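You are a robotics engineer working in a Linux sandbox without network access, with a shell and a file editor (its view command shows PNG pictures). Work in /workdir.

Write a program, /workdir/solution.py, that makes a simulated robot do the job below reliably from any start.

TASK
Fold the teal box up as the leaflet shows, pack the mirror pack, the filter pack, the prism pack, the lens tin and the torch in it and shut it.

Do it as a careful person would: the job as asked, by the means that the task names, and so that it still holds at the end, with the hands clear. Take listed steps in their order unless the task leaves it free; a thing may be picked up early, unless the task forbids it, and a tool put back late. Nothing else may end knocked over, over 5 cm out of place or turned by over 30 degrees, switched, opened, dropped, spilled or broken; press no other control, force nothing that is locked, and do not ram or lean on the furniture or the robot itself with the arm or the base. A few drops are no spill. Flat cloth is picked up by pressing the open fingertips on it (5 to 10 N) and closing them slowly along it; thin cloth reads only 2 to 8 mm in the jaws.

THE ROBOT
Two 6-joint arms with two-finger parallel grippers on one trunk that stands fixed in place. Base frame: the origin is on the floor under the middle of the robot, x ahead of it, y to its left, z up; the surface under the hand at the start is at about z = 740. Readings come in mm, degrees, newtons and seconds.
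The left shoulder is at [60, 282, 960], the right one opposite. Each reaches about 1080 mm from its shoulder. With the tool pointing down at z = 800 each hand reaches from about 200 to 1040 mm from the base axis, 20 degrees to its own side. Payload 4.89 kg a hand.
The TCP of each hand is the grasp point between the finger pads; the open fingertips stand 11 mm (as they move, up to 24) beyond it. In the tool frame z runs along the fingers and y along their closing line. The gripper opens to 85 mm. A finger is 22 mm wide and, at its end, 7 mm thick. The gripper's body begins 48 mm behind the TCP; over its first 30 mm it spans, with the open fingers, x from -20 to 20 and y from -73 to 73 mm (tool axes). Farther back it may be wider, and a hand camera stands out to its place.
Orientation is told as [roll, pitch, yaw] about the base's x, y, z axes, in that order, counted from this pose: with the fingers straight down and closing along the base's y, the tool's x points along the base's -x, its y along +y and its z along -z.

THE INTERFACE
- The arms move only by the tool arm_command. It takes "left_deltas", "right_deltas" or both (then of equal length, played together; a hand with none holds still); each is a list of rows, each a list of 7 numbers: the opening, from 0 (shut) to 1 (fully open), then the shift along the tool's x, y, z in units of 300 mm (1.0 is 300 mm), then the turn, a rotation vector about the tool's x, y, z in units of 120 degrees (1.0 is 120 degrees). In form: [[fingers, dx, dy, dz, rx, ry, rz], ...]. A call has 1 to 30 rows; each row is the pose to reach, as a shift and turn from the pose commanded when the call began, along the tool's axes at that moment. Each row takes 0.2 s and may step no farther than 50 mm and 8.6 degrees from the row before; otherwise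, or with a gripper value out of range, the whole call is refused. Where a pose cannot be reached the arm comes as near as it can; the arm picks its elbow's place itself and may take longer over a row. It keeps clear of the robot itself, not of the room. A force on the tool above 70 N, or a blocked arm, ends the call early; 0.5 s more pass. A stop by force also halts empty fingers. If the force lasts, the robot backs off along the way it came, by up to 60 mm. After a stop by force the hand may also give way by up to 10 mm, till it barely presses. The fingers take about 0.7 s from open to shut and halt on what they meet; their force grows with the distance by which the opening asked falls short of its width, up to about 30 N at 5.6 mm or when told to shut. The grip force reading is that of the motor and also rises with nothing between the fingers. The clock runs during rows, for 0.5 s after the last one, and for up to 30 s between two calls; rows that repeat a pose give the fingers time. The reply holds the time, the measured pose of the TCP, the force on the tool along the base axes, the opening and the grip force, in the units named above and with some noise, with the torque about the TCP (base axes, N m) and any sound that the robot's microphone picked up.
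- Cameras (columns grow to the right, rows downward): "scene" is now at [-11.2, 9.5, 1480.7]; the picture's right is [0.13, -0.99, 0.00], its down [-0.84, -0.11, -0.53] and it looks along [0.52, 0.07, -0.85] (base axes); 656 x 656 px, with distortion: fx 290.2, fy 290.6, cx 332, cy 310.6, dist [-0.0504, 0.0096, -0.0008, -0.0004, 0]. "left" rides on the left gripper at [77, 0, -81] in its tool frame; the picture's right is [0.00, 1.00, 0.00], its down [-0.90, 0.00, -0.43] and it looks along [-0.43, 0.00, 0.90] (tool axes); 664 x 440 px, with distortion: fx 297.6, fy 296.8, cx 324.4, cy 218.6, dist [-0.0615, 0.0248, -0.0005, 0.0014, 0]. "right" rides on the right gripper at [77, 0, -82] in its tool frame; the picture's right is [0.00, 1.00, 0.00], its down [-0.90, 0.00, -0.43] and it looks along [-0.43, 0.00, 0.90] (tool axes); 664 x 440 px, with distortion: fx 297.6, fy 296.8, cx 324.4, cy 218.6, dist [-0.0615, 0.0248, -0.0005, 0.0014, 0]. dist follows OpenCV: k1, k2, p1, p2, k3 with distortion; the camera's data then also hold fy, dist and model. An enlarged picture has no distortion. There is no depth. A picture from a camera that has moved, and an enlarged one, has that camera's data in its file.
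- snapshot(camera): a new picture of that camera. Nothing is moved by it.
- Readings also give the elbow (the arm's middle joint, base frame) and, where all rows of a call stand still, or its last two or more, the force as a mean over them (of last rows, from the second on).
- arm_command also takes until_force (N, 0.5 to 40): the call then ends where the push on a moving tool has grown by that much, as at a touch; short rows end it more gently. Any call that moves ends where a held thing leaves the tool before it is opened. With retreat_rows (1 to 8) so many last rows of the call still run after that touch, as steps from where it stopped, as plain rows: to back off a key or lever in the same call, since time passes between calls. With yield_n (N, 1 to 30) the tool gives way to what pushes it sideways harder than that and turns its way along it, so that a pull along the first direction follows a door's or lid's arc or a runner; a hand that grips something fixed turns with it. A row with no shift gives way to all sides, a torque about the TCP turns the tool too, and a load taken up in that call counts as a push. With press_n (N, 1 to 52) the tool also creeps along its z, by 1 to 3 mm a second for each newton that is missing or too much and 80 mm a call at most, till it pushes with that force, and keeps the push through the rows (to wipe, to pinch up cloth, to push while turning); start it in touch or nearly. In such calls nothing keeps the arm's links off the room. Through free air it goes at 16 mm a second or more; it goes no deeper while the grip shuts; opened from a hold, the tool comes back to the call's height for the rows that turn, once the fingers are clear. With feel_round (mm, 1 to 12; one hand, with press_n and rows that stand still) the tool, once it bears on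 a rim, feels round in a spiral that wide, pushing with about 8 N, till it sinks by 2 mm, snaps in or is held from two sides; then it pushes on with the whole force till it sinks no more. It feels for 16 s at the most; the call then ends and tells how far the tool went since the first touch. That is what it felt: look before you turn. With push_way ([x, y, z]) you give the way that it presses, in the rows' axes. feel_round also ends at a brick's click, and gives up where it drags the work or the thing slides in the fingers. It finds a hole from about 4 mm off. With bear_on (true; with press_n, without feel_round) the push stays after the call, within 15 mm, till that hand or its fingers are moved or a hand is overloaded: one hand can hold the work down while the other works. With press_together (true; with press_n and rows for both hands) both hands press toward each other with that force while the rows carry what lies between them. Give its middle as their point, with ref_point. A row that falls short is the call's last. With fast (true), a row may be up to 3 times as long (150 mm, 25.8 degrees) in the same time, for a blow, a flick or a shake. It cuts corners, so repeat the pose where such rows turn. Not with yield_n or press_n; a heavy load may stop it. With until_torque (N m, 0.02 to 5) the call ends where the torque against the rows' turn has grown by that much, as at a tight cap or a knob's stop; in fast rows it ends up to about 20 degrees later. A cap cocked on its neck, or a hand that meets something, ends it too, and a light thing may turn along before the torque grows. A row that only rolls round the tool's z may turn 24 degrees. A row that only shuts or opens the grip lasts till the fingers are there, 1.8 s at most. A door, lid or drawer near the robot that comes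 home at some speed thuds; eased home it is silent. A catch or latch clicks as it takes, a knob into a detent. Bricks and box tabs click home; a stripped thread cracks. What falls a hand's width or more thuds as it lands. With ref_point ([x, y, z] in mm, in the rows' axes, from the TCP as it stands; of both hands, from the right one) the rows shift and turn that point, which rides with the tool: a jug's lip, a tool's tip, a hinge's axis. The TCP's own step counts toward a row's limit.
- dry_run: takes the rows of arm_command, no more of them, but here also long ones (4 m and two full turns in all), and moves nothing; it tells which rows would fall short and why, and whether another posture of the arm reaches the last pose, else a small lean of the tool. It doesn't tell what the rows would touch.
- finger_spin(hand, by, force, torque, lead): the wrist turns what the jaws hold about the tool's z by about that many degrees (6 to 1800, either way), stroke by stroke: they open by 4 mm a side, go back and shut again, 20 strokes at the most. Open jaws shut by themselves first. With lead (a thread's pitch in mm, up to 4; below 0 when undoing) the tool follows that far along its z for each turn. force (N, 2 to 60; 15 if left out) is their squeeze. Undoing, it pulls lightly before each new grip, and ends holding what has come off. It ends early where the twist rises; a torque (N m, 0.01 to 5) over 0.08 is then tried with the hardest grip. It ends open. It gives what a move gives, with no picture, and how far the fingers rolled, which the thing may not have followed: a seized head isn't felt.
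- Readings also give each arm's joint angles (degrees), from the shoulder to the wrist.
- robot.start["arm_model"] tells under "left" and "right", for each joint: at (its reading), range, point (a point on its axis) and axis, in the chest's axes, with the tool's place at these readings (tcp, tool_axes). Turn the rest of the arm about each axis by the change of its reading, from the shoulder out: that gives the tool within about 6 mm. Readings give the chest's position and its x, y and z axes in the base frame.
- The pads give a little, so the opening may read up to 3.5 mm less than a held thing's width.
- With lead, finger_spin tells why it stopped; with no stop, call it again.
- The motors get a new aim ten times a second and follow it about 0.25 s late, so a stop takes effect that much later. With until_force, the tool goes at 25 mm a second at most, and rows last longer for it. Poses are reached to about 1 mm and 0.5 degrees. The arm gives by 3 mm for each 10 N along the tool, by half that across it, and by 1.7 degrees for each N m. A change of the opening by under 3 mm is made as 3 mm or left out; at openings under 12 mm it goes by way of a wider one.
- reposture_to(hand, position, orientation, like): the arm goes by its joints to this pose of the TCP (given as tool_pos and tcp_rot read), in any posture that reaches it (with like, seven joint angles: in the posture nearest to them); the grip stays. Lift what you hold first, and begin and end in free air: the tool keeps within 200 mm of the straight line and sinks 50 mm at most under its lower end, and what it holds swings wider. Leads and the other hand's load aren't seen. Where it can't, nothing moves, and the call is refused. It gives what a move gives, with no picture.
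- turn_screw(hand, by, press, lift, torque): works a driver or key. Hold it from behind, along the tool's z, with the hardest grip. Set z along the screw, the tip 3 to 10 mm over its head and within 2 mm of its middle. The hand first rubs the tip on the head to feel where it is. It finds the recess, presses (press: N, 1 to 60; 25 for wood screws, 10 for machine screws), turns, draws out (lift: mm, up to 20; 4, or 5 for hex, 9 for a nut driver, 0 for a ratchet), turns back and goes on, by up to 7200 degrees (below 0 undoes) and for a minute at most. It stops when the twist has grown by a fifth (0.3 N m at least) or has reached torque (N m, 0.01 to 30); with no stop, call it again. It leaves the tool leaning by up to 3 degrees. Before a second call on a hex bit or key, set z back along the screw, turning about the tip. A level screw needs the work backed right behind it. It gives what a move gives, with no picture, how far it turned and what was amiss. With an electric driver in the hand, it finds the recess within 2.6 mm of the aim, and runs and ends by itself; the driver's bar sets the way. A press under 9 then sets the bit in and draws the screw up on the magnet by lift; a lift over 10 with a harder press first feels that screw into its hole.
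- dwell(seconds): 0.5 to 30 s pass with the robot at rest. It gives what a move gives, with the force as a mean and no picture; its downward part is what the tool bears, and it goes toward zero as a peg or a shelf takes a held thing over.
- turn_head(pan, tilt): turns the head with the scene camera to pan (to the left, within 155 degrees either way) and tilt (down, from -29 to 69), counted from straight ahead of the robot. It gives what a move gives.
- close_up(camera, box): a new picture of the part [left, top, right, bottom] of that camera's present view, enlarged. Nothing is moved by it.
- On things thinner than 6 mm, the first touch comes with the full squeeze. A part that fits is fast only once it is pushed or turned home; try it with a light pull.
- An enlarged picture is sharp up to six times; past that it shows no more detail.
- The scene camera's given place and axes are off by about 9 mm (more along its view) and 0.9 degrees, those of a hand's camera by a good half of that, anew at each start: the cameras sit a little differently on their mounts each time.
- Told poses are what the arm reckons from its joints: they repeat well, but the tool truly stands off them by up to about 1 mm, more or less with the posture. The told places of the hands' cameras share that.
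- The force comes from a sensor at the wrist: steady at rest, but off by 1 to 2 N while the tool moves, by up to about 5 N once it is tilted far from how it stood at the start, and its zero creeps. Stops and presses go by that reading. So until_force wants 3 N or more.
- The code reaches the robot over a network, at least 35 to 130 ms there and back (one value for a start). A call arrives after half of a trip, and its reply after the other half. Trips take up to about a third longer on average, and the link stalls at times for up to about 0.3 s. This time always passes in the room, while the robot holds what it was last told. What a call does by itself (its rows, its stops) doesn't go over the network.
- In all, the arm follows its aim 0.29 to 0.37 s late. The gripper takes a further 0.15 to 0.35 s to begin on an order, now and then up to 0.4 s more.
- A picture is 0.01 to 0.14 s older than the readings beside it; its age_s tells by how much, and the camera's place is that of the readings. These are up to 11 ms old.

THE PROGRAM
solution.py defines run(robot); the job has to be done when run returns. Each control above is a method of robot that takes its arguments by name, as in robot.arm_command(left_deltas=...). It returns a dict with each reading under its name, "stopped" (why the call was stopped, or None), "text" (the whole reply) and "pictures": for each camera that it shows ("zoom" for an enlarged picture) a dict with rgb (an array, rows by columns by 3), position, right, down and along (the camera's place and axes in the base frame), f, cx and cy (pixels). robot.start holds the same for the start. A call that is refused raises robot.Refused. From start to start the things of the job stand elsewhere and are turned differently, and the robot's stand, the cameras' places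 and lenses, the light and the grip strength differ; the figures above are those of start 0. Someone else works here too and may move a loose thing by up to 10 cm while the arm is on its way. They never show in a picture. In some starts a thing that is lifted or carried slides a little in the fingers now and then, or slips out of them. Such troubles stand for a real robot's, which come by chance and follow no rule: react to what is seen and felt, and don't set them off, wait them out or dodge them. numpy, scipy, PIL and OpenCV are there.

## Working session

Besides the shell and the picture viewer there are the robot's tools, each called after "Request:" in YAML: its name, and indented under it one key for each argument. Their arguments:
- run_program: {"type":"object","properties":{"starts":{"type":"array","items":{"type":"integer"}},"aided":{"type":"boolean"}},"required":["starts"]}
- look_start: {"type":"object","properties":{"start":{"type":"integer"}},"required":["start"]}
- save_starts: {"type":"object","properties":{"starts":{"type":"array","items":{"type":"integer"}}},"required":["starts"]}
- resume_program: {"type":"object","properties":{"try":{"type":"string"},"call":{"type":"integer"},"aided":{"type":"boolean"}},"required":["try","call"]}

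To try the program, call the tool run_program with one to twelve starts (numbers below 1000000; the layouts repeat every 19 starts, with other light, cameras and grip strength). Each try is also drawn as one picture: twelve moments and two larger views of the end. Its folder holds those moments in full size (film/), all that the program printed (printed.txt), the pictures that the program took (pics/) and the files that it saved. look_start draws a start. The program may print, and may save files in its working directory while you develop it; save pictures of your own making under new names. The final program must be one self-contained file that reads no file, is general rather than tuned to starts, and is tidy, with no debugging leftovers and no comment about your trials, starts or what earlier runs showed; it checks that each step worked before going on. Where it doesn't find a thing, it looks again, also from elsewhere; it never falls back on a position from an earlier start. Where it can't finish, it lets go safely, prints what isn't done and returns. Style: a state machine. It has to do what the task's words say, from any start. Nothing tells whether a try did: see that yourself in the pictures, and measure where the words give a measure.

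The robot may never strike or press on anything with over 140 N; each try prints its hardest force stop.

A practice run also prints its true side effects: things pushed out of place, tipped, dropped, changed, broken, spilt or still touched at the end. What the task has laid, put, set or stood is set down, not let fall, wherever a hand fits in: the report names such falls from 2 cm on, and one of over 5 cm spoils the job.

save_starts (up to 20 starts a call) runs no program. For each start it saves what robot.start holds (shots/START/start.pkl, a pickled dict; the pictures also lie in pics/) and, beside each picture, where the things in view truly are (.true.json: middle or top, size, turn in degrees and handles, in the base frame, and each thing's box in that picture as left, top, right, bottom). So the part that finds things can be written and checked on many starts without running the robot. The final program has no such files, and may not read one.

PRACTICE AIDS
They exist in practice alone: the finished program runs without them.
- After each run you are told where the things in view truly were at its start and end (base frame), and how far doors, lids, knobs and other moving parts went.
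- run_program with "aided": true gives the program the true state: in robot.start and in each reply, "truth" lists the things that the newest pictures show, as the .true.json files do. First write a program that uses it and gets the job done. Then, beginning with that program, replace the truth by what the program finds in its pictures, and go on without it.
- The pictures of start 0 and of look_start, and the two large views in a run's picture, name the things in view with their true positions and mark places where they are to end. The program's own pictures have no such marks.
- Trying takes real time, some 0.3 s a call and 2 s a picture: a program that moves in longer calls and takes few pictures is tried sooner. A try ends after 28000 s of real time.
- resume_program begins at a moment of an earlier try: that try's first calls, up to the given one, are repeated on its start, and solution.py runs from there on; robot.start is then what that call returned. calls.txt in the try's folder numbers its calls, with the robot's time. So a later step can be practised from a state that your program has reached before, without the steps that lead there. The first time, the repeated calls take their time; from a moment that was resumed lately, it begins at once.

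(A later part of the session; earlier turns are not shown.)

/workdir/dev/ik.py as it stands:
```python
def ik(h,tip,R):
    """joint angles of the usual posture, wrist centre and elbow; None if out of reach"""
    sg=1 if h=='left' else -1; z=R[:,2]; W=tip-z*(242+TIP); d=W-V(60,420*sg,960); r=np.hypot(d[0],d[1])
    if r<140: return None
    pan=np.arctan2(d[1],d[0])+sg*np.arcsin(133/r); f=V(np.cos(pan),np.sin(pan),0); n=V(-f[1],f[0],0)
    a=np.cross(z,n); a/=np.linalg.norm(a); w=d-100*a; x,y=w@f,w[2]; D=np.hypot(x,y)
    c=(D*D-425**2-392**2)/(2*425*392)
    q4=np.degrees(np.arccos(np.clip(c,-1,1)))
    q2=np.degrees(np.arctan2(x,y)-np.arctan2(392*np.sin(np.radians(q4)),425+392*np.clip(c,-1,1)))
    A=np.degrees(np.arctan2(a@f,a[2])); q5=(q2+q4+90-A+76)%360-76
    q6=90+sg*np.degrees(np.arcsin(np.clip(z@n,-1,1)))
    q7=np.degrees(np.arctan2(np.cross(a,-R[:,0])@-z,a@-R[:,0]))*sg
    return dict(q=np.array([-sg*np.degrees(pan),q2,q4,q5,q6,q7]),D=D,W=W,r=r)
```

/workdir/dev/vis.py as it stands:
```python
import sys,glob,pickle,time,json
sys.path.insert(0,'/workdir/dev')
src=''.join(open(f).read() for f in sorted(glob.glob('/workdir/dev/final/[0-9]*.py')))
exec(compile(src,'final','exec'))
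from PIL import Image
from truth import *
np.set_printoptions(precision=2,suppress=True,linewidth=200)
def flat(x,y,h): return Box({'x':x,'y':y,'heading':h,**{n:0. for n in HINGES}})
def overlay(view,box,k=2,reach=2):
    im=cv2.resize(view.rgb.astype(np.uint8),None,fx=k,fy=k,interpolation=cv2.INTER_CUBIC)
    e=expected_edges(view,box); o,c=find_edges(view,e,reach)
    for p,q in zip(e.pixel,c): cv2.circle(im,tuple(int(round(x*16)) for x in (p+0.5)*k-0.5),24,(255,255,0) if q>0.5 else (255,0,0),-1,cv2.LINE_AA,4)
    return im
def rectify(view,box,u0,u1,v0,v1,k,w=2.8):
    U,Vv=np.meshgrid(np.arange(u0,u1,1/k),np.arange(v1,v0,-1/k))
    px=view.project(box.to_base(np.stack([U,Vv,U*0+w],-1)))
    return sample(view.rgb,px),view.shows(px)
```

```bash
cd /workdir && sed -n '/== roll_front_wall/,/== slide_box/p' runs/046_start54/log.txt | head -70 | cut -c1-220; echo; sed -n '/== roll_front_wall/,/== slide_box/p' runs/046_start52/log.txt | head -50 | cut -c1-200
```

```text
== roll_front_wall  #170 439s
    #171 444s L 34.9,29.6,67.4 F -1.7,0.4,-0.4 g0/33 | fw=38 iw=1 @519,288
    #172 447s R -131.7,-29.9,170.1 F -0.4,0.1,0.7 g85/0 | fw=38 wt=51 iw=1 @519,288
    #173 451s L 35.3,30.0,7.2 F -0.6,0.0,0.9 g0/32 | fw=38 wt=51 iw=1 @519,288 !! stopped in row 17 (left hand): the force on the tool changed by as much as was asked; the commanded pose now lies on the row's lin
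    #174 452s L 35.5,29.8,6.4 F -8.6,-2.5,34.3 g0/30 | fw=38 iw=1 @519,288
  CONFIRM #175 452s cpu0.1 x=517.7(-1.3) y=288.1(+0.1) heading=0.6(-0.4) agree 52.5   
    #176 454s l 35.6,29.9,6.4 F -8.6,-2.9,34.9 g0/31 | R -185.9,-10.5,69.2 F -0.0,-0.3,0.1 g60/0 | fw=38 wt=51 iw=1 @519,288
    #177 457s l 35.7,29.9,6.4 F -8.1,-2.4,34.4 g0/31 | R -93.1,-10.8,67.4 F -0.8,-0.7,0.5 g55/0 | fw=75 wt=75 iw=4 @519,288
    #178 459s l 35.9,30.0,6.4 F -7.6,-2.5,34.5 g0/31 | R -82.0,-10.3,53.3 F -0.9,-0.7,3.3 g50/0 | fw=78 wt=86 iw=9 @519,288
    #179 460s l 35.9,30.0,6.4 F -7.1,-2.1,34.0 g0/31 | R -78.0,-10.4,45.8 F -2.5,-3.0,10.4 g45/3 | fw=76 wt=93 iw=14 @519,288
    #180 462s l 35.9,30.0,6.4 F -5.1,-1.6,34.7 g0/31 | R -79.9,-10.3,46.1 F -6.7,-7.4,29.4 g37/7 | fw=79 wt=91 iw=17 @519,289
    #181 464s l 36.0,30.0,6.4 F -4.2,-1.5,33.9 g0/31 | R -80.6,-9.9,46.0 F -9.3,-9.8,52.3 g35/14 | fw=79 wt=90 iw=19 @519,289
    #182 466s l 36.2,30.3,6.4 F -3.8,-0.8,33.3 g0/31 | R -82.1,-9.8,46.3 F -9.7,-14.4,67.1 g32/16 | fw=80 wt=89 iw=20 @520,289
    #183 466s l 36.7,31.0,7.2 F -1.8,-1.2,4.1 g0/31 | R -80.6,-9.3,48.4 F -0.9,-0.2,8.3 g22/4 | fw=86 wt=91 iw=13 @520,289 !! stops so far: 1, the hardest at 77 N / stopped in row 2 (right hand): the force on the tool pa
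roll_front_wall: stopped in row 2 (right hand): the force on the tool passed its limit at 77 N (the readings are from after the stop); the commanded pose is now the measured one
    #184 468s L 43.4,48.5,46.3 F -1.2,0.4,-1.6 g0/33 | r -80.2,-9.3,48.6 F -0.5,-2.4,7.8 g22/4 | fw=86 wt=89 iw=13 @520,289 !! stops so far: 1, the hardest at 77 N
    #185 470s R -79.8,-9.1,89.9 F -0.1,0.4,-0.5 g28/0 | fw=47 wt=54 iw=8 @531,289 !! stops so far: 1, the hardest at 77 N
    #186 471s R -79.8,-9.0,129.8 F 0.4,0.1,-0.5 g28/0 | fw=47 wt=54 iw=8 @531,289 !! stops so far: 1, the hardest at 77 N
    #187 475s R -81.5,-349.2,190.5 F -0.3,-0.2,0.3 g85/0 | fw=47 wt=54 iw=8 @531,289 !! stops so far: 1, the hardest at 77 N
    #188 477s L 43.9,49.2,239.2 F -1.5,0.1,-1.3 g0/33 | wt=54 iw=8 @531,289 !! stops so far: 1, the hardest at 77 N
    #189 479s L 128.7,25.1,239.6 F -0.6,0.3,-0.4 g85/0 | iw=8 @531,289 !! stops so far: 1, the hardest at 77 N
    #191 483s L 18.5,0.6,239.7 F -0.2,-0.2,0.2 g85/0 | wt=54 iw=8 @531,289 !! stops so far: 1, the hardest at 77 N
  INSPECT #192 483s cpu0.6 x=530.1(-0.9) y=289.1(+0.1) heading=0.8(-0.2) fw=48.3(+1.2) wt=51.9(-2.2) iw=9.1(+1.3) agree 83.8,79.7   
== slide_box ((515.0, 288.0),) #192 483s
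== roll_front_wall  #205 506s
    #206 511s L 34.8,30.4,67.3 F -1.1,0.3,-0.7 g0/33 | fw=47 wt=54 iw=8 @516,288 !! stops so far: 1, the hardest at 77 N
    #207 514s R -131.4,-29.8,170.3 F -0.4,-0.1,1.1 g85/0 | fw=47 wt=54 iw=8 @516,288 !! stops so far: 1, the hardest at 77 N
    #208 518s L 35.4,30.8,7.3 F -1.3,-0.1,0.8 g0/31 | fw=47 wt=54 iw=8 @516,288 !! stops so far: 1, the hardest at 77 N / stopped in row 17 (left hand): the force on the tool changed by as much as was asked; the c
    #209 519s L 35.4,30.7,6.5 F -8.6,-2.4,31.3 g0/31 | fw=47 wt=54 iw=8 @516,288 !! stops so far: 1, the hardest at 77 N
  CONFIRM #210 519s cpu0.1 x=514.7(-1.3) y=288.0(-0.0) heading=0.2(+0.2) agree 68.2   
    #211 521s l 35.5,30.7,6.5 F -8.7,-3.0,34.8 g0/31 | R -163.2,-10.7,71.4 F 0.4,-0.2,0.3 g60/0 | fw=47 wt=54 iw=8 @516,288 !! stops so far: 1, the hardest at 77 N
    #212 524s l 35.8,30.8,6.5 F -8.2,-2.8,34.8 g0/31 | R -92.0,-10.1,67.3 F -0.1,-0.3,0.7 g55/0 | fw=75 wt=70 iw=10 @517,288 !! stops so far: 1, the hardest at 77 N
    #213 526s l 35.8,30.8,6.5 F -8.0,-2.4,34.7 g0/31 | R -81.1,-10.3,52.6 F -0.1,-0.8,2.7 g50/0 | fw=78 wt=82 iw=14 @517,288 !! stops so far: 1, the hardest at 77 N
    #214 528s l 35.9,30.9,6.5 F -7.7,-2.5,34.3 g0/31 | R -78.3,-10.1,44.3 F -4.1,-2.1,7.5 g45/3 | fw=77 wt=89 iw=20 @517,288 !! stops so far: 1, the hardest at 77 N
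    #215 529s l 36.0,30.9,6.5 F -7.8,-2.4,35.0 g0/31 | R -76.6,-10.1,36.9 F -1.2,-0.1,3.1 g35/0 | fw=86 wt=90 iw=29 @517,288 !! stops so far: 1, the hardest at 77 N / stopped in row 4 (right hand): the held thing left th
    #216 530s l 36.0,30.9,6.5 F -7.7,-2.0,34.7 g0/31 | R -77.4,-10.0,32.0 F -0.1,1.5,3.7 g35/0 | fw=87 wt=93 iw=34 @517,288 !! stops so far: 1, the hardest at 77 N
    #217 532s l 36.2,31.2,6.4 F -7.2,-2.3,34.5 g0/31 | R -76.4,-10.2,20.1 F 0.8,-0.8,5.9 g32/1 | fw=88 wt=98 iw=44 @517,288 !! stops so far: 1, the hardest at 77 N
    #218 534s l 36.2,31.2,6.4 F -7.6,-2.6,35.0 g0/31 | R -77.3,-9.9,12.9 F 0.1,0.7,1.1 g28/2 | fw=89 wt=97 iw=55 @517,289 !! stops so far: 1, the hardest at 77 N / stopped in row 3 (right hand): the held thing left the t
    #219 535s l 36.2,31.3,6.4 F -7.9,-2.5,34.9 g0/31 | R -78.5,-9.9,12.5 F 3.9,-0.0,0.7 g28/2 | fw=89 wt=97 iw=57 @517,289 !! stops so far: 1, the hardest at 77 N
    #220 536s l 36.2,31.3,6.4 F -7.6,-2.3,34.8 g0/31 | R -79.7,-9.8,11.2 F 5.8,0.4,1.4 g24/3 | fw=89 wt=97 iw=62 @517,289 !! stops so far: 1, the hardest at 77 N
    #221 538s l 36.2,31.3,6.4 F -7.5,-2.4,34.4 g0/31 | R -80.4,-9.8,11.5 F 8.9,1.7,1.5 g22/13 | fw=89 wt=90 iw=72 @517,289 !! stops so far: 1, the hardest at 77 N
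    #222 539s l 36.2,31.3,6.4 F -7.9,-1.8,34.9 g0/31 | R -83.0,-9.8,12.6 F 7.7,-0.5,3.6 g16/12 | fw=89 wt=75 iw=95 @517,289 !! stops so far: 1, the hardest at 77 N
    #223 541s l 36.2,31.3,6.4 F -7.7,-2.2,34.7 g0/31 | R -86.3,-9.4,12.9 F 4.6,-0.9,5.8 g9/15 | fw=90 wt=72 iw=108 @517,289 !! stops so far: 1, the hardest at 77 N
    #224 542s l 36.2,31.3,6.4 F -7.6,-2.0,34.5 g0/31 | R -86.3,-9.4,12.9 F 4.7,-1.0,5.8 g9/15 | fw=90 wt=72 iw=108 @517,289 !! stops so far: 1, the hardest at 77 N
    #225 544s l 36.2,31.4,6.4 F -7.4,0.1,34.3 g0/31 | R -86.3,-9.6,12.8 F -0.2,0.2,0.3 g35/0 | fw=90 wt=78 iw=101 @517,289 !! stops so far: 1, the hardest at 77 N
    #226 546s l 36.3,31.4,6.4 F -6.9,0.4,34.4 g0/31 | R -88.3,-9.8,85.0 F 0.5,-0.4,-0.1 g35/0 | fw=90 wt=78 iw=101 @517,289 !! stops so far: 1, the hardest at 77 N
    #227 547s l 36.3,31.4,6.4 F -7.0,-0.1,34.4 g0/31 | R -87.4,-9.9,79.7 F 0.4,0.4,0.8 g0/33 | fw=90 wt=78 iw=101 @517,289 !! stops so far: 1, the hardest at 77 N
    #228 548s l 36.3,31.4,6.4 F -6.9,0.1,34.2 g0/31 | R -87.9,-10.2,62.3 F 0.3,0.2,0.8 g0/33 | fw=90 wt=78 iw=100 @517,289 !! stops so far: 1, the hardest at 77 N
    #229 552s l 36.4,31.4,6.4 F -5.6,0.6,33.0 g0/31 | R -86.2,-9.4,50.5 F -0.0,-4.2,24.3 g0/31 | fw=90 wt=87 iw=92 @517,289 !! heard: click, click / stops so far: 1, the hardest at 77 N
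    #230 553s l 36.5,31.4,6.4 F -6.4,0.2,34.1 g0/31 | R -87.4,-10.0,79.8 F 0.7,0.1,0.4 g0/33 | fw=89 wt=87 iw=92 @517,289 !! stops so far: 1, the hardest at 77 N
    #231 554s l 36.5,31.3,6.4 F -6.1,-0.3,33.9 g0/31 | R -86.1,-47.4,79.6 F -0.2,-0.1,0.8 g0/33 | fw=89 wt=87 iw=92 @517,289 !! stops so far: 1, the hardest at 77 N
    #232 555s l 36.5,31.3,6.4 F -6.4,0.0,34.4 g0/31 | R -86.3,-47.7,62.1 F -0.2,-0.8,0.9 g0/33 | fw=89 wt=87 iw=92 @517,289 !! stops so far: 1, the hardest at 77 N
    #233 559s l 36.6,31.4,6.4 F -5.0,0.7,32.3 g0/31 | R -84.9,-48.0,50.1 F -2.1,-8.7,27.4 g0/31 | fw=90 wt=90 iw=89 @517,289 !! stops so far: 1, the hardest at 77 N
    #234 561s l 36.7,31.3,6.4 F -5.5,0.2,33.9 g0/31 | R -85.8,-47.8,79.8 F 0.3,0.7,0.4 g0/33 | fw=89 wt=91 iw=89 @517,289 !! stops so far: 1, the hardest at 77 N
    #235 562s l 36.6,31.3,6.4 F -7.4,-0.7,37.2 g0/31 | R -84.9,-9.5,79.6 F -0.2,-0.3,0.2 g0/33 | fw=89 wt=91 iw=89 @517,289 !! stops so far: 1, the hardest at 77 N
    #236 563s l 36.6,31.2,6.4 F -7.7,-0.1,37.5 g0/31 | R -84.1,-9.6,61.7 F 0.5,-0.3,-0.2 g0/33 | fw=89 wt=91 iw=89 @517,289 !! stops so far: 1, the hardest at 77 N
    #237 567s l 36.7,31.2,6.4 F -4.3,1.3,35.4 g0/31 | R -83.1,-10.1,50.0 F -1.6,-8.2,25.5 g0/31 | fw=90 wt=91 iw=88 @517,289 !! stops so far: 1, the hardest at 77 N
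    #238 568s l 36.7,31.2,6.5 F -5.0,0.8,36.2 g0/31 | R -84.3,-10.2,79.6 F -0.8,-0.9,0.5 g0/33 | fw=89 wt=92 iw=88 @517,289 !! stops so far: 1, the hardest at 77 N
    #239 570s l 36.8,31.2,6.5 F -4.9,0.6,36.2 g0/31 | R -83.8,-10.0,130.1 F 0.4,0.6,0.0 g0/33 | fw=89 wt=92 iw=88 @517,289 !! stops so far: 1, the hardest at 77 N
    #240 572s l 36.7,31.2,6.5 F -4.9,0.1,36.5 g0/30 | R -76.5,-349.6,189.3 F -0.5,0.2,0.9 g85/0 | fw=89 wt=92 iw=88 @517,289 !! stops so far: 1, the hardest at 77 N
    #241 575s L 35.2,29.2,227.8 F -1.4,0.1,-1.4 g0/33 | fw=89 wt=92 iw=88 @517,289 !! stops so far: 1, the hardest at 77 N
    #242 578s L 131.0,25.1,239.7 F -0.9,-0.2,-0.2 g85/0 | wt=92 @517,289 !! stops so far: 1, the hardest at 77 N
    #244 582s L 22.5,-0.2,239.5 F -0.2,0.1,-0.3 g85/0 | fw=89 wt=92 iw=88 @517,289 !! stops so far: 1, the hardest at 77 N
  INSPECT #245 582s cpu0.2 x=516.0(-1.0) y=288.8(-0.2) heading=-0.0(-0.0) fw=89.9(+0.5) wt=88.1(-3.5) iw=90.0(+2.4) agree 92.3,89.4   
== slide_box ((440.0, 290.0),) #245 582s

== roll_front_wall  #162 408s
    #163 413s L 35.1,29.6,67.0 F 0.2,0.1,0.2 g0/33 | fw=52 wt=32 iw=18 @517,291
    #164 417s R -129.6,-30.0,171.6 F 0.0,-0.2,0.2 g85/0 | fw=52 wt=32 iw=18 @517,291
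    #165 421s L 35.5,29.6,7.8 F 1.0,0.5,0.7 g0/30 | fw=52 wt=32 iw=17 @517,291 !! stopped in row 17 (left hand): the force on the tool changed by as much as was asked; the commanded pose now lies on t
    #166 422s L 35.5,29.6,7.0 F -5.9,-2.4,30.9 g0/30 | fw=52 wt=32 iw=17 @517,291
  CONFIRM #167 422s cpu0.1 x=518.7(+1.7) y=291.1(+0.1) heading=-0.0(-0.0) agree 67.6   
    #168 424s l 35.7,29.6,7.0 F -7.2,-2.8,34.8 g0/30 | R -170.6,-10.2,74.7 F -0.2,-0.0,0.5 g60/0 | fw=52 wt=32 iw=17 @518,291
    #169 427s l 35.8,29.7,7.0 F -6.8,-2.3,34.2 g0/30 | R -91.1,-10.0,68.8 F -1.0,0.3,1.3 g55/0 | fw=88 wt=41 iw=22 @518,291
    #170 429s l 35.9,29.7,7.0 F -6.6,-2.4,34.0 g0/30 | R -80.1,-9.6,54.0 F -1.3,0.7,3.0 g50/0 | fw=91 wt=54 iw=30 @518,291
    #171 431s l 36.0,29.7,7.0 F -6.2,-2.1,34.1 g0/30 | R -75.5,-9.7,44.1 F -0.1,0.5,6.0 g44/1 | fw=91 wt=58 iw=44 @518,291
    #172 432s l 36.0,29.8,7.0 F -6.1,-2.3,34.2 g0/30 | R -76.5,-9.8,34.7 F -0.6,0.9,6.0 g34/4 | fw=90 wt=75 iw=45 @518,291
    #173 434s l 36.1,29.8,7.0 F -5.9,-1.9,34.1 g0/30 | R -77.6,-9.1,24.1 F -1.2,1.0,0.6 g32/3 | fw=91 wt=91 iw=45 @518,291 !! stopped in row 5 (right hand): the held thing left the tool; the commanded
    #174 435s l 36.1,29.8,7.0 F -4.5,-2.1,33.6 g0/30 | R -77.4,-9.2,23.4 F -3.1,1.0,7.6 g32/4 | fw=91 wt=92 iw=45 @518,291
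    #175 436s l 36.3,29.7,7.1 F -4.6,-2.2,33.9 g0/30 | R -79.0,-9.2,16.7 F -1.7,0.4,2.6 g29/3 | fw=91 wt=98 iw=49 @518,291 !! stopped in row 3 (right hand): the held thing left the tool; the commanded
    #176 437s l 36.3,29.7,7.1 F -3.9,-2.6,33.6 g0/29 | R -79.0,-9.3,15.7 F -2.9,1.4,7.0 g29/4 | fw=90 wt=98 iw=50 @518,291
    #177 438s l 36.4,29.7,7.1 F -4.1,-2.3,33.6 g0/29 | R -81.2,-9.4,13.9 F -1.4,0.3,8.3 g24/5 | fw=90 wt=98 iw=58 @518,291
    #178 440s l 36.4,29.7,7.1 F -3.9,-2.0,33.7 g0/30 | R -82.8,-9.2,14.0 F 0.3,0.9,7.3 g22/15 | fw=89 wt=97 iw=62 @518,291
    #179 442s l 36.4,29.8,7.1 F -4.3,-2.1,33.7 g0/30 | R -84.0,-9.4,14.4 F 3.2,1.5,9.2 g20/22 | fw=89 wt=87 iw=76 @518,291
    #180 444s l 36.4,29.8,7.1 F -3.7,-2.2,33.2 g0/31 | R -84.8,-9.3,14.8 F 3.7,1.1,9.1 g18/35 | fw=89 wt=81 iw=86 @518,291
    #181 446s l 36.4,29.8,7.1 F -4.2,-2.4,34.1 g0/30 | R -85.8,-9.2,14.8 F 6.7,2.5,9.9 g16/29 | fw=89 wt=76 iw=93 @518,291
    #182 448s l 36.4,29.8,7.1 F -4.6,-2.4,34.0 g0/30 | R -88.8,-9.3,14.9 F 5.9,2.6,9.7 g9/18 | fw=90 wt=71 iw=109 @518,291
    #183 449s l 36.4,29.8,7.1 F -4.0,-2.0,33.4 g0/30 | R -88.8,-9.2,14.9 F -2.9,0.6,11.2 g9/18 | fw=90 wt=71 iw=109 @518,291
    #184 451s l 36.5,29.8,7.1 F -4.3,-2.2,33.4 g0/30 | R -88.6,-9.6,14.8 F 0.3,0.4,0.7 g34/0 | fw=90 wt=76 iw=102 @518,291
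    #185 453s l 36.5,29.8,7.1 F -4.2,-2.1,34.1 g0/30 | R -87.3,-9.7,84.8 F 0.2,0.0,-0.4 g34/0 | fw=90 wt=77 iw=102 @518,291
    #186 454s l 36.5,29.8,7.1 F -4.4,-1.9,33.6 g0/30 | R -86.7,-10.1,80.1 F -0.4,0.1,0.8 g0/32 | fw=90 wt=77 iw=102 @518,291
    #187 455s l 36.6,29.8,7.1 F -3.8,-2.4,33.9 g0/30 | R -86.8,-9.7,61.5 F 0.1,0.2,0.5 g0/32 | fw=90 wt=77 iw=102 @518,291
    #188 459s l 36.7,29.9,7.1 F -4.4,-1.9,35.7 g0/30 | R -85.5,-9.7,49.8 F -0.7,-4.2,23.5 g0/30 | fw=90 wt=91 iw=88 @518,291 !! heard: click, click
    #189 460s l 36.7,29.9,7.1 F -5.2,-2.4,36.7 g0/30 | R -86.6,-10.3,80.2 F -0.0,0.2,0.2 g0/32 | fw=89 wt=91 iw=88 @518,291
    #190 462s l 36.8,29.9,7.1 F -5.1,-2.4,36.5 g0/30 | R -85.7,-48.0,80.0 F 0.2,0.4,0.4 g0/32 | fw=89 wt=91 iw=88 @519,291
    #191 462s l 36.8,30.0,7.1 F -4.9,-2.5,36.9 g0/30 | R -85.9,-47.9,62.4 F 0.2,0.4,0.8 g0/32 | fw=89 wt=91 iw=88 @519,291
    #192 466s l 37.1,30.0,7.3 F -4.0,-1.8,35.1 g0/30 | R -84.0,-47.6,49.7 F -2.4,-4.7,23.7 g0/30 | fw=90 wt=91 iw=88 @519,291
    #193 468s l 37.0,30.1,7.3 F -4.5,-2.4,36.1 g0/30 | R -85.4,-48.3,80.5 F 0.1,0.2,0.3 g0/32 | fw=89 wt=92 iw=88 @519,291
    #194 469s l 37.1,30.1,7.3 F -4.9,-1.8,36.3 g0/30 | R -83.6,-10.0,80.2 F -0.2,-0.0,0.7 g0/32 | fw=89 wt=92 iw=88 @519,292
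    #195 470s l 37.1,30.1,7.3 F -4.6,-2.1,36.9 g0/30 | R -83.9,-10.1,62.3 F 0.0,-0.1,0.4 g0/32 | fw=89 wt=92 iw=88 @519,292
    #196 473s l 37.3,30.1,7.3 F -3.4,-1.3,35.3 g0/30 | R -82.5,-10.0,49.2 F -2.1,-4.9,22.3 g0/32 | fw=90 wt=93 iw=86 @519,292
    #197 475s l 37.2,30.1,7.3 F -4.1,-1.9,36.4 g0/30 | R -84.1,-9.6,80.0 F -0.1,0.1,0.4 g0/33 | fw=89 wt=93 iw=86 @519,292
    #198 476s l 37.4,30.2,7.3 F -4.1,-2.0,36.1 g0/30 | R -84.0,-10.3,130.5 F -0.1,0.1,0.3 g0/32 | fw=89 wt=93 iw=86 @519,292
    #199 479s l 37.4,30.2,7.3 F -3.2,-1.4,35.9 g0/30 | R -78.4,-350.7,190.0 F -0.1,0.3,0.4 g85/0 | fw=89 wt=93 iw=86 @519,292
    #200 481s L 35.8,28.4,227.5 F 0.6,-0.1,-1.4 g0/33 | fw=89 wt=93 iw=86 @519,292
    #201 483s L 131.7,24.5,239.6 F -1.2,0.4,-0.8 g85/0 |  @519,292
    #203 487s L 23.3,0.2,239.8 F -0.3,0.3,-0.9 g85/0 | fw=89 wt=93 iw=86 @519,292
  INSPECT #204 487s cpu0.3 x=519.8(+0.8) y=290.8(-1.2) heading=0.1(+0.1) fw=88.4(-1.0) wt=89.1(-3.8) iw=90.0(+3.7) agree 89.0,88.1   
== slide_box ((440.0, 290.0),) #204 487s
```

```bash
cd /workdir && for s in 39 41 43 52; do echo "-- $s"; sed -n '/== tuck_flap/,/INSPECT/p' runs/046_start$s/log.txt | head -19 | cut -c1-150; done; cat dev/mock.py | head -70
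```

```text
-- 39
== tuck_flap  #482 1150s
    #483 1153s L 126.3,-9.1,96.6 F 0.1,-1.3,0.9 g85/0 | bw=88 lid=60 flap=72 @443,293
    #484 1154s L 121.3,-8.0,22.4 F 0.0,-1.3,0.8 g85/0 | bw=88 lid=60 flap=72 @443,293
    #485 1156s L 103.4,-8.6,22.6 F 0.1,-1.5,0.7 g85/0 | bw=88 lid=60 @443,293
    #486 1159s R -44.5,-54.7,180.1 F 2.0,1.1,0.5 g48/0 | bw=88 lid=60 flap=72 @443,293
    #487 1160s R -45.4,-28.8,144.0 F 1.9,0.7,0.9 g48/0 | bw=88 lid=60 flap=72 @443,293
    #488 1163s R -61.2,-28.5,101.2 F 1.1,0.9,2.5 g48/1 | bw=89 lid=69 flap=74 @443,293
    #489 1164s R -55.2,-28.5,98.3 F 0.2,0.4,2.3 g49/1 | bw=87 lid=71 flap=81 @445,293
    #490 1166s R -49.6,-28.6,95.9 F -0.6,2.2,1.8 g48/1 | bw=86 lid=72 flap=90 @446,293
    #491 1167s R -54.5,-28.7,81.5 F 1.2,0.9,2.2 g49/0 | bw=88 flap=91 @446,293
    #492 1170s R -56.5,-28.4,70.9 F 1.4,0.9,1.5 g43/0 | bw=89 lid=80 flap=98 @447,293
    #493 1171s R -56.4,-28.6,66.2 F 2.2,2.1,6.2 g48/0 | bw=89 flap=94 @447,293
    #494 1172s R -64.8,-29.0,65.6 F 3.8,1.4,3.2 g48/1 | bw=90 flap=95 @445,293
    #495 1174s R -80.9,-54.4,98.5 F 1.6,1.1,0.2 g48/0 | bw=90 lid=81 flap=95 @445,293
    #496 1175s R -81.0,-54.5,109.8 F 1.4,1.0,0.3 g48/0 | bw=90 lid=81 flap=95 @445,293
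    #497 1178s R -65.0,0.3,98.9 F 1.3,1.2,0.9 g0/30 | bw=90 lid=81 flap=95 @445,293
    #498 1181s R -64.9,0.3,54.6 F 0.7,0.9,2.6 g0/30 | bw=89 lid=91 flap=89 @445,293
    #499 1183s bw=89 lid=91 flap=88 @445,293
    #500 1185s R -64.9,0.2,109.9 F 0.9,0.6,0.1 g0/30 | bw=89 lid=91 flap=88 @445,293
-- 41
== tuck_flap  #492 1086s
    #493 1088s L 124.2,-9.8,97.1 F -1.2,0.5,0.4 g85/0 | bw=90 lid=66 flap=73 @443,297
    #494 1089s L 118.9,-9.4,23.3 F -1.1,0.7,0.3 g85/0 | bw=90 lid=66 @443,297
    #495 1090s L 99.9,-8.8,23.1 F -0.5,0.9,-0.5 g85/0 | bw=90 lid=66 @443,297
    #496 1093s R -63.0,-54.2,159.9 F -0.1,0.5,0.2 g48/0 | bw=90 lid=66 flap=73 @443,297
    #497 1095s R -59.4,-28.1,123.0 F -0.7,-0.0,0.4 g48/0 | bw=90 lid=66 flap=73 @443,297
    #498 1096s R -62.0,-28.0,101.1 F -0.3,-0.8,1.6 g48/0 | bw=90 lid=68 flap=74 @443,297
    #499 1098s R -55.1,-28.2,98.1 F -1.2,0.6,1.6 g48/1 | bw=89 lid=69 flap=87 @443,297
    #500 1099s R -50.4,-28.1,96.3 F -1.8,0.7,1.1 g48/1 | bw=89 lid=69 flap=98 @443,297
    #501 1100s R -54.9,-28.5,81.5 F -0.6,0.3,1.7 g49/1 | bw=90 lid=74 flap=99 @443,297
    #502 1101s R -57.1,-28.6,70.9 F -1.0,-0.1,2.0 g49/2 | bw=90 flap=98 @443,297
    #503 1103s R -57.3,-28.8,65.6 F -1.5,0.5,5.0 g48/1 | bw=90 flap=99 @444,297
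    #504 1104s R -64.6,-28.1,66.3 F 2.4,-0.7,3.4 g48/0 | bw=90 flap=95 @442,297
    #505 1105s R -81.6,-54.3,99.3 F 0.5,0.7,0.4 g48/0 | bw=90 lid=80 flap=95 @442,297
    #506 1107s R -81.4,-53.8,109.7 F 0.7,0.3,0.2 g48/0 | bw=90 lid=80 flap=95 @442,297
    #507 1109s R -65.1,0.2,99.2 F -0.5,0.5,0.8 g0/17 | bw=90 lid=80 flap=95 @442,297
    #508 1112s R -64.5,-0.0,54.1 F -0.5,0.3,1.3 g0/17 | bw=89 lid=91 flap=89 @442,297
    #509 1114s bw=89 lid=91 flap=89 @442,297
    #510 1116s R -64.7,0.2,109.9 F -0.2,0.3,-0.9 g0/17 | bw=89 lid=91 flap=89 @442,297
-- 43
== tuck_flap  #497 1114s
    #498 1117s L 125.2,-10.3,99.7 F 0.8,0.7,-0.4 g85/0 | bw=87 lid=60 flap=72 @443,293
    #499 1118s L 120.7,-10.4,26.0 F 0.8,0.7,-0.5 g85/0 | bw=87 lid=60 flap=72 @443,293
    #500 1120s L 101.9,-10.4,25.7 F 0.7,0.5,-0.9 g85/0 | bw=87 lid=60 flap=72 @443,293
    #501 1122s R -44.1,-54.2,182.4 F -2.7,-0.5,-2.0 g48/0 | bw=87 lid=60 flap=72 @443,293
    #502 1124s R -45.6,-28.6,145.8 F -2.9,-0.7,-1.6 g48/0 | bw=87 lid=60 flap=72 @443,293
    #503 1127s R -62.1,-28.7,101.5 F -3.2,-1.3,-1.3 g48/0 | bw=89 lid=69 flap=76 @443,293
    #504 1128s R -55.8,-28.8,98.5 F -4.8,-2.0,-1.8 g49/0 | bw=88 lid=71 flap=83 @445,293
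    #505 1129s R -50.4,-28.4,96.5 F -4.8,-1.9,-1.6 g49/1 | bw=87 lid=71 flap=94 @445,293
    #506 1131s R -55.5,-28.8,81.9 F -3.4,-1.0,-2.1 g49/1 | bw=89 lid=76 flap=94 @445,293
    #507 1132s R -57.6,-28.4,71.4 F -3.8,-2.9,-2.5 g49/1 | bw=89 lid=79 flap=94 @446,293
    #508 1133s R -58.4,-28.5,66.3 F -3.8,-2.2,1.1 g48/0 | bw=89 lid=81 flap=94 @446,293
    #509 1135s R -65.9,-28.5,66.5 F -1.3,-3.5,-1.8 g48/0 | bw=89 flap=94 @444,293
    #510 1136s R -81.6,-54.3,98.4 F -2.8,-2.0,-4.0 g48/0 | bw=89 lid=81 flap=94 @444,293
    #511 1137s R -81.4,-54.2,110.0 F -2.5,-1.9,-4.3 g48/0 | bw=89 lid=81 flap=94 @444,293
    #512 1139s R -65.5,-0.3,99.1 F -1.4,0.4,-0.8 g0/24 | bw=89 lid=81 flap=94 @444,293
    #513 1142s R -65.6,-0.2,54.2 F -1.7,0.4,1.0 g0/23 | bw=88 lid=92 flap=88 @444,293
    #514 1145s bw=88 lid=92 flap=88 @444,293
    #515 1147s R -65.8,-0.0,110.4 F -2.0,-0.6,-1.3 g0/23 | bw=88 lid=92 flap=88 @444,293
-- 52
== tuck_flap  #522 1137s
    #523 1139s L 123.3,-11.0,98.6 F -0.2,0.4,-0.1 g85/0 | bw=89 lid=67 flap=72 @443,294
    #524 1140s L 118.6,-11.9,24.4 F 0.3,-0.2,0.5 g85/0 | bw=89 lid=67 @443,294
    #525 1142s L 98.8,-11.4,24.5 F 0.9,-0.0,-0.7 g85/0 | bw=89 lid=67 @443,294
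    #526 1144s R -63.5,-53.2,160.3 F -0.1,0.3,0.6 g48/0 | bw=89 lid=67 flap=72 @443,294
    #527 1146s R -59.2,-27.2,123.3 F -0.0,-0.1,0.3 g48/0 | bw=89 lid=67 flap=72 @443,294
    #528 1148s R -61.3,-28.0,101.2 F -0.5,0.2,1.8 g48/1 | bw=89 lid=69 flap=78 @443,294
    #529 1149s R -55.0,-27.8,97.7 F -1.4,-0.2,1.7 g48/0 | bw=88 lid=70 flap=91 @443,294
    #530 1150s R -49.4,-28.0,96.1 F -2.2,0.1,1.2 g48/0 | bw=88 lid=70 flap=103 @443,294
    #531 1151s R -54.6,-27.6,81.7 F -0.8,0.2,0.8 g49/1 | bw=89 lid=75 flap=102 @443,295
    #532 1153s R -56.1,-28.0,71.1 F -0.9,1.0,1.0 g49/1 | bw=89 flap=102 @443,294
    #533 1154s R -57.1,-27.5,64.9 F -1.3,0.1,2.1 g49/1 | bw=89 flap=102 @444,295
    #534 1155s R -64.7,-27.9,66.6 F 0.6,-1.1,2.5 g48/1 | bw=89 flap=95 @439,294
    #535 1156s R -81.3,-53.5,98.4 F 0.0,0.2,0.0 g48/0 | bw=88 lid=81 flap=94 @439,294
    #536 1158s R -81.0,-53.3,109.8 F -0.1,0.1,-0.2 g48/0 | bw=88 lid=81 flap=94 @439,294
    #537 1160s R -65.0,0.8,98.9 F -0.1,0.1,0.7 g0/32 | bw=88 lid=81 flap=94 @439,294
    #538 1163s R -64.6,1.1,54.2 F -0.5,0.0,1.5 g0/32 | bw=88 lid=92 flap=88 @439,294
    #539 1165s bw=88 lid=92 flap=88 @439,294
    #540 1167s R -64.3,1.2,110.2 F -0.1,-0.2,0.2 g0/32 | bw=88 lid=92 flap=88 @439,294
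"""kinematic smoke test: vision stubbed, rows checked for limits and IK"""
exec(open('/workdir/dev/vis.py').read())
Rot=Rotation; V=vec; exec(open('/workdir/dev/ik.py').read())
import inspect as _i
class Refused(Exception): pass
class Mock:
    Refused=Refused
    def __init__(s,st):
        s.start=st; s.r={k:v for k,v in st.items() if k!='pictures'}; s.t=0; s.calls=0; s.bad=set()
        s.P={h:(np.array(st[h+'_tool_pos'],float),Rotation.from_euler('xyz',st[h+'_tcp_rot'],degrees=True).as_matrix()@DOWN) for h in HANDS}; s.touch=None; s.width=3
    def where(s): return next((f.function for f in _i.stack()[::-1] if 'self' in f.frame.f_locals and isinstance(f.frame.f_locals['self'],Job)),'?')
    def check(s,h,p,R):
        k=ik(h,p+R[:,2]*TIP,R)
        if k is None: return 'near'
        q=k['q']
        if k['D']>815: return f'far'
        for v,(lo,hi),n in zip(q[1:],((-95,112),(2,161),(-66,273),(-170,170),(-172,172)),'24567'):
            if not lo<=v<=hi: return 'q'+n
    def arm_command(s,dry=False,**kw):
        stop=None; bad=None
        for h in HANDS:
            rows=kw.get(h+'_deltas')
            if not rows: continue
            assert 1<=len(rows)<=30; p0,R0=s.P[h]; pp,Rp=p0,R0
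            for r in rows:
                assert 0<=r[0]<=1,r
                p,R=p0+R0@vec(*r[1:4])*300,R0@rotation(vec(*r[4:])*120)
                assert dry or (np.linalg.norm(p-pp)<=50 and np.linalg.norm(rotation_vector(Rp.T@R))<=8.6),(np.linalg.norm(p-pp),s.where())
                pp,Rp=p,R; e=s.check(h,p,R)
                if e: bad=e
                if e and not dry and (h,e,s.where()) not in s.bad: s.bad.add((h,e,s.where())); print('  IK',h,e,s.where(),p.round())
            if dry: continue
            if 'until_force' in kw:
                f=_i.stack()[2].function; back={'hold_down':6,'pry_up':5,'set_down':7}.get(f)
                if back: p=p+Z*back; stop='the force changed by as much as was asked'
            s.P[h]=p,R; s.r[h+'_tool_pos']=list(p); s.r[h+'_tcp_rot']=list(Rotation.from_matrix(R@DOWN).as_euler('xyz',degrees=True)); s.r[h+'_opening']=max(r[0]*85,s.width if h=='right' and s.width>3 or h=='left' else 0)
        if dry: return {'text':'short' if bad else 'ok'}
        s.t+=0.2*len(rows or kw.get('left_deltas'))+0.6; s.calls+=1
        return {**s.r,'stopped':stop,'text':'heard: click, click'}
    def dry_run(s,**kw): return s.arm_command(dry=True,**kw)
    def dwell(s,seconds): s.t+=seconds; return {**s.r,'stopped':None,'text':''}
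for n in map(int,sys.argv[1:]):
    TT=truth(n); T=TT['teal box']; m=Mock(start(n)); sv=View('scene',m.start['pictures']['scene']); true=flat(*T['centre'][:2],wrap(T['yaw']+90))
    Job.view=lambda job,c:sv
    search_place=lambda v,b,r,s:(true if job0[0].box is None or not job0[0].table_views else b,1); fit=lambda v,b,*a,**k:b; agreement=lambda *a,**k:np.ones(3); measure=lambda v,b,e:b.changed(e)
    job0=[]; _init=globals().get('_init') or Job.__init__
    def init(j,r): _init(j,r); job0.append(j); j.n=0
    Job.__init__=init
    def find_good(view,good,near,reach):
        name=[k for k in GOODS if GOODS[k] is good][0]; m.width=good.width
        if reach==15: job0[0].n+=1; return None
        return Sighting(vec(*TT[name]['centre'][:2],744),TT[name]['yaw'] if good.colour else None,good)
    Job.check_goods=lambda j,v:j.packed.update(list(GOODS)[:j.n])
    best_match=lambda v,b,*a,**k:b[0]; resting_point=lambda v,s:s.middle
    _rs=globals().get('_rs') or Job.raise_side
    def rs(j,hand,side,crease,hold):
        if j.box['left side']+j.box['right side']==0: print('  first',hand,side,crease.point[0])
        _rs(j,hand,side,crease,hold)
    Job.raise_side=rs
    print('start',n,round(true['heading'])); run(m); print('  t',round(m.t),'calls',m.calls)
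```

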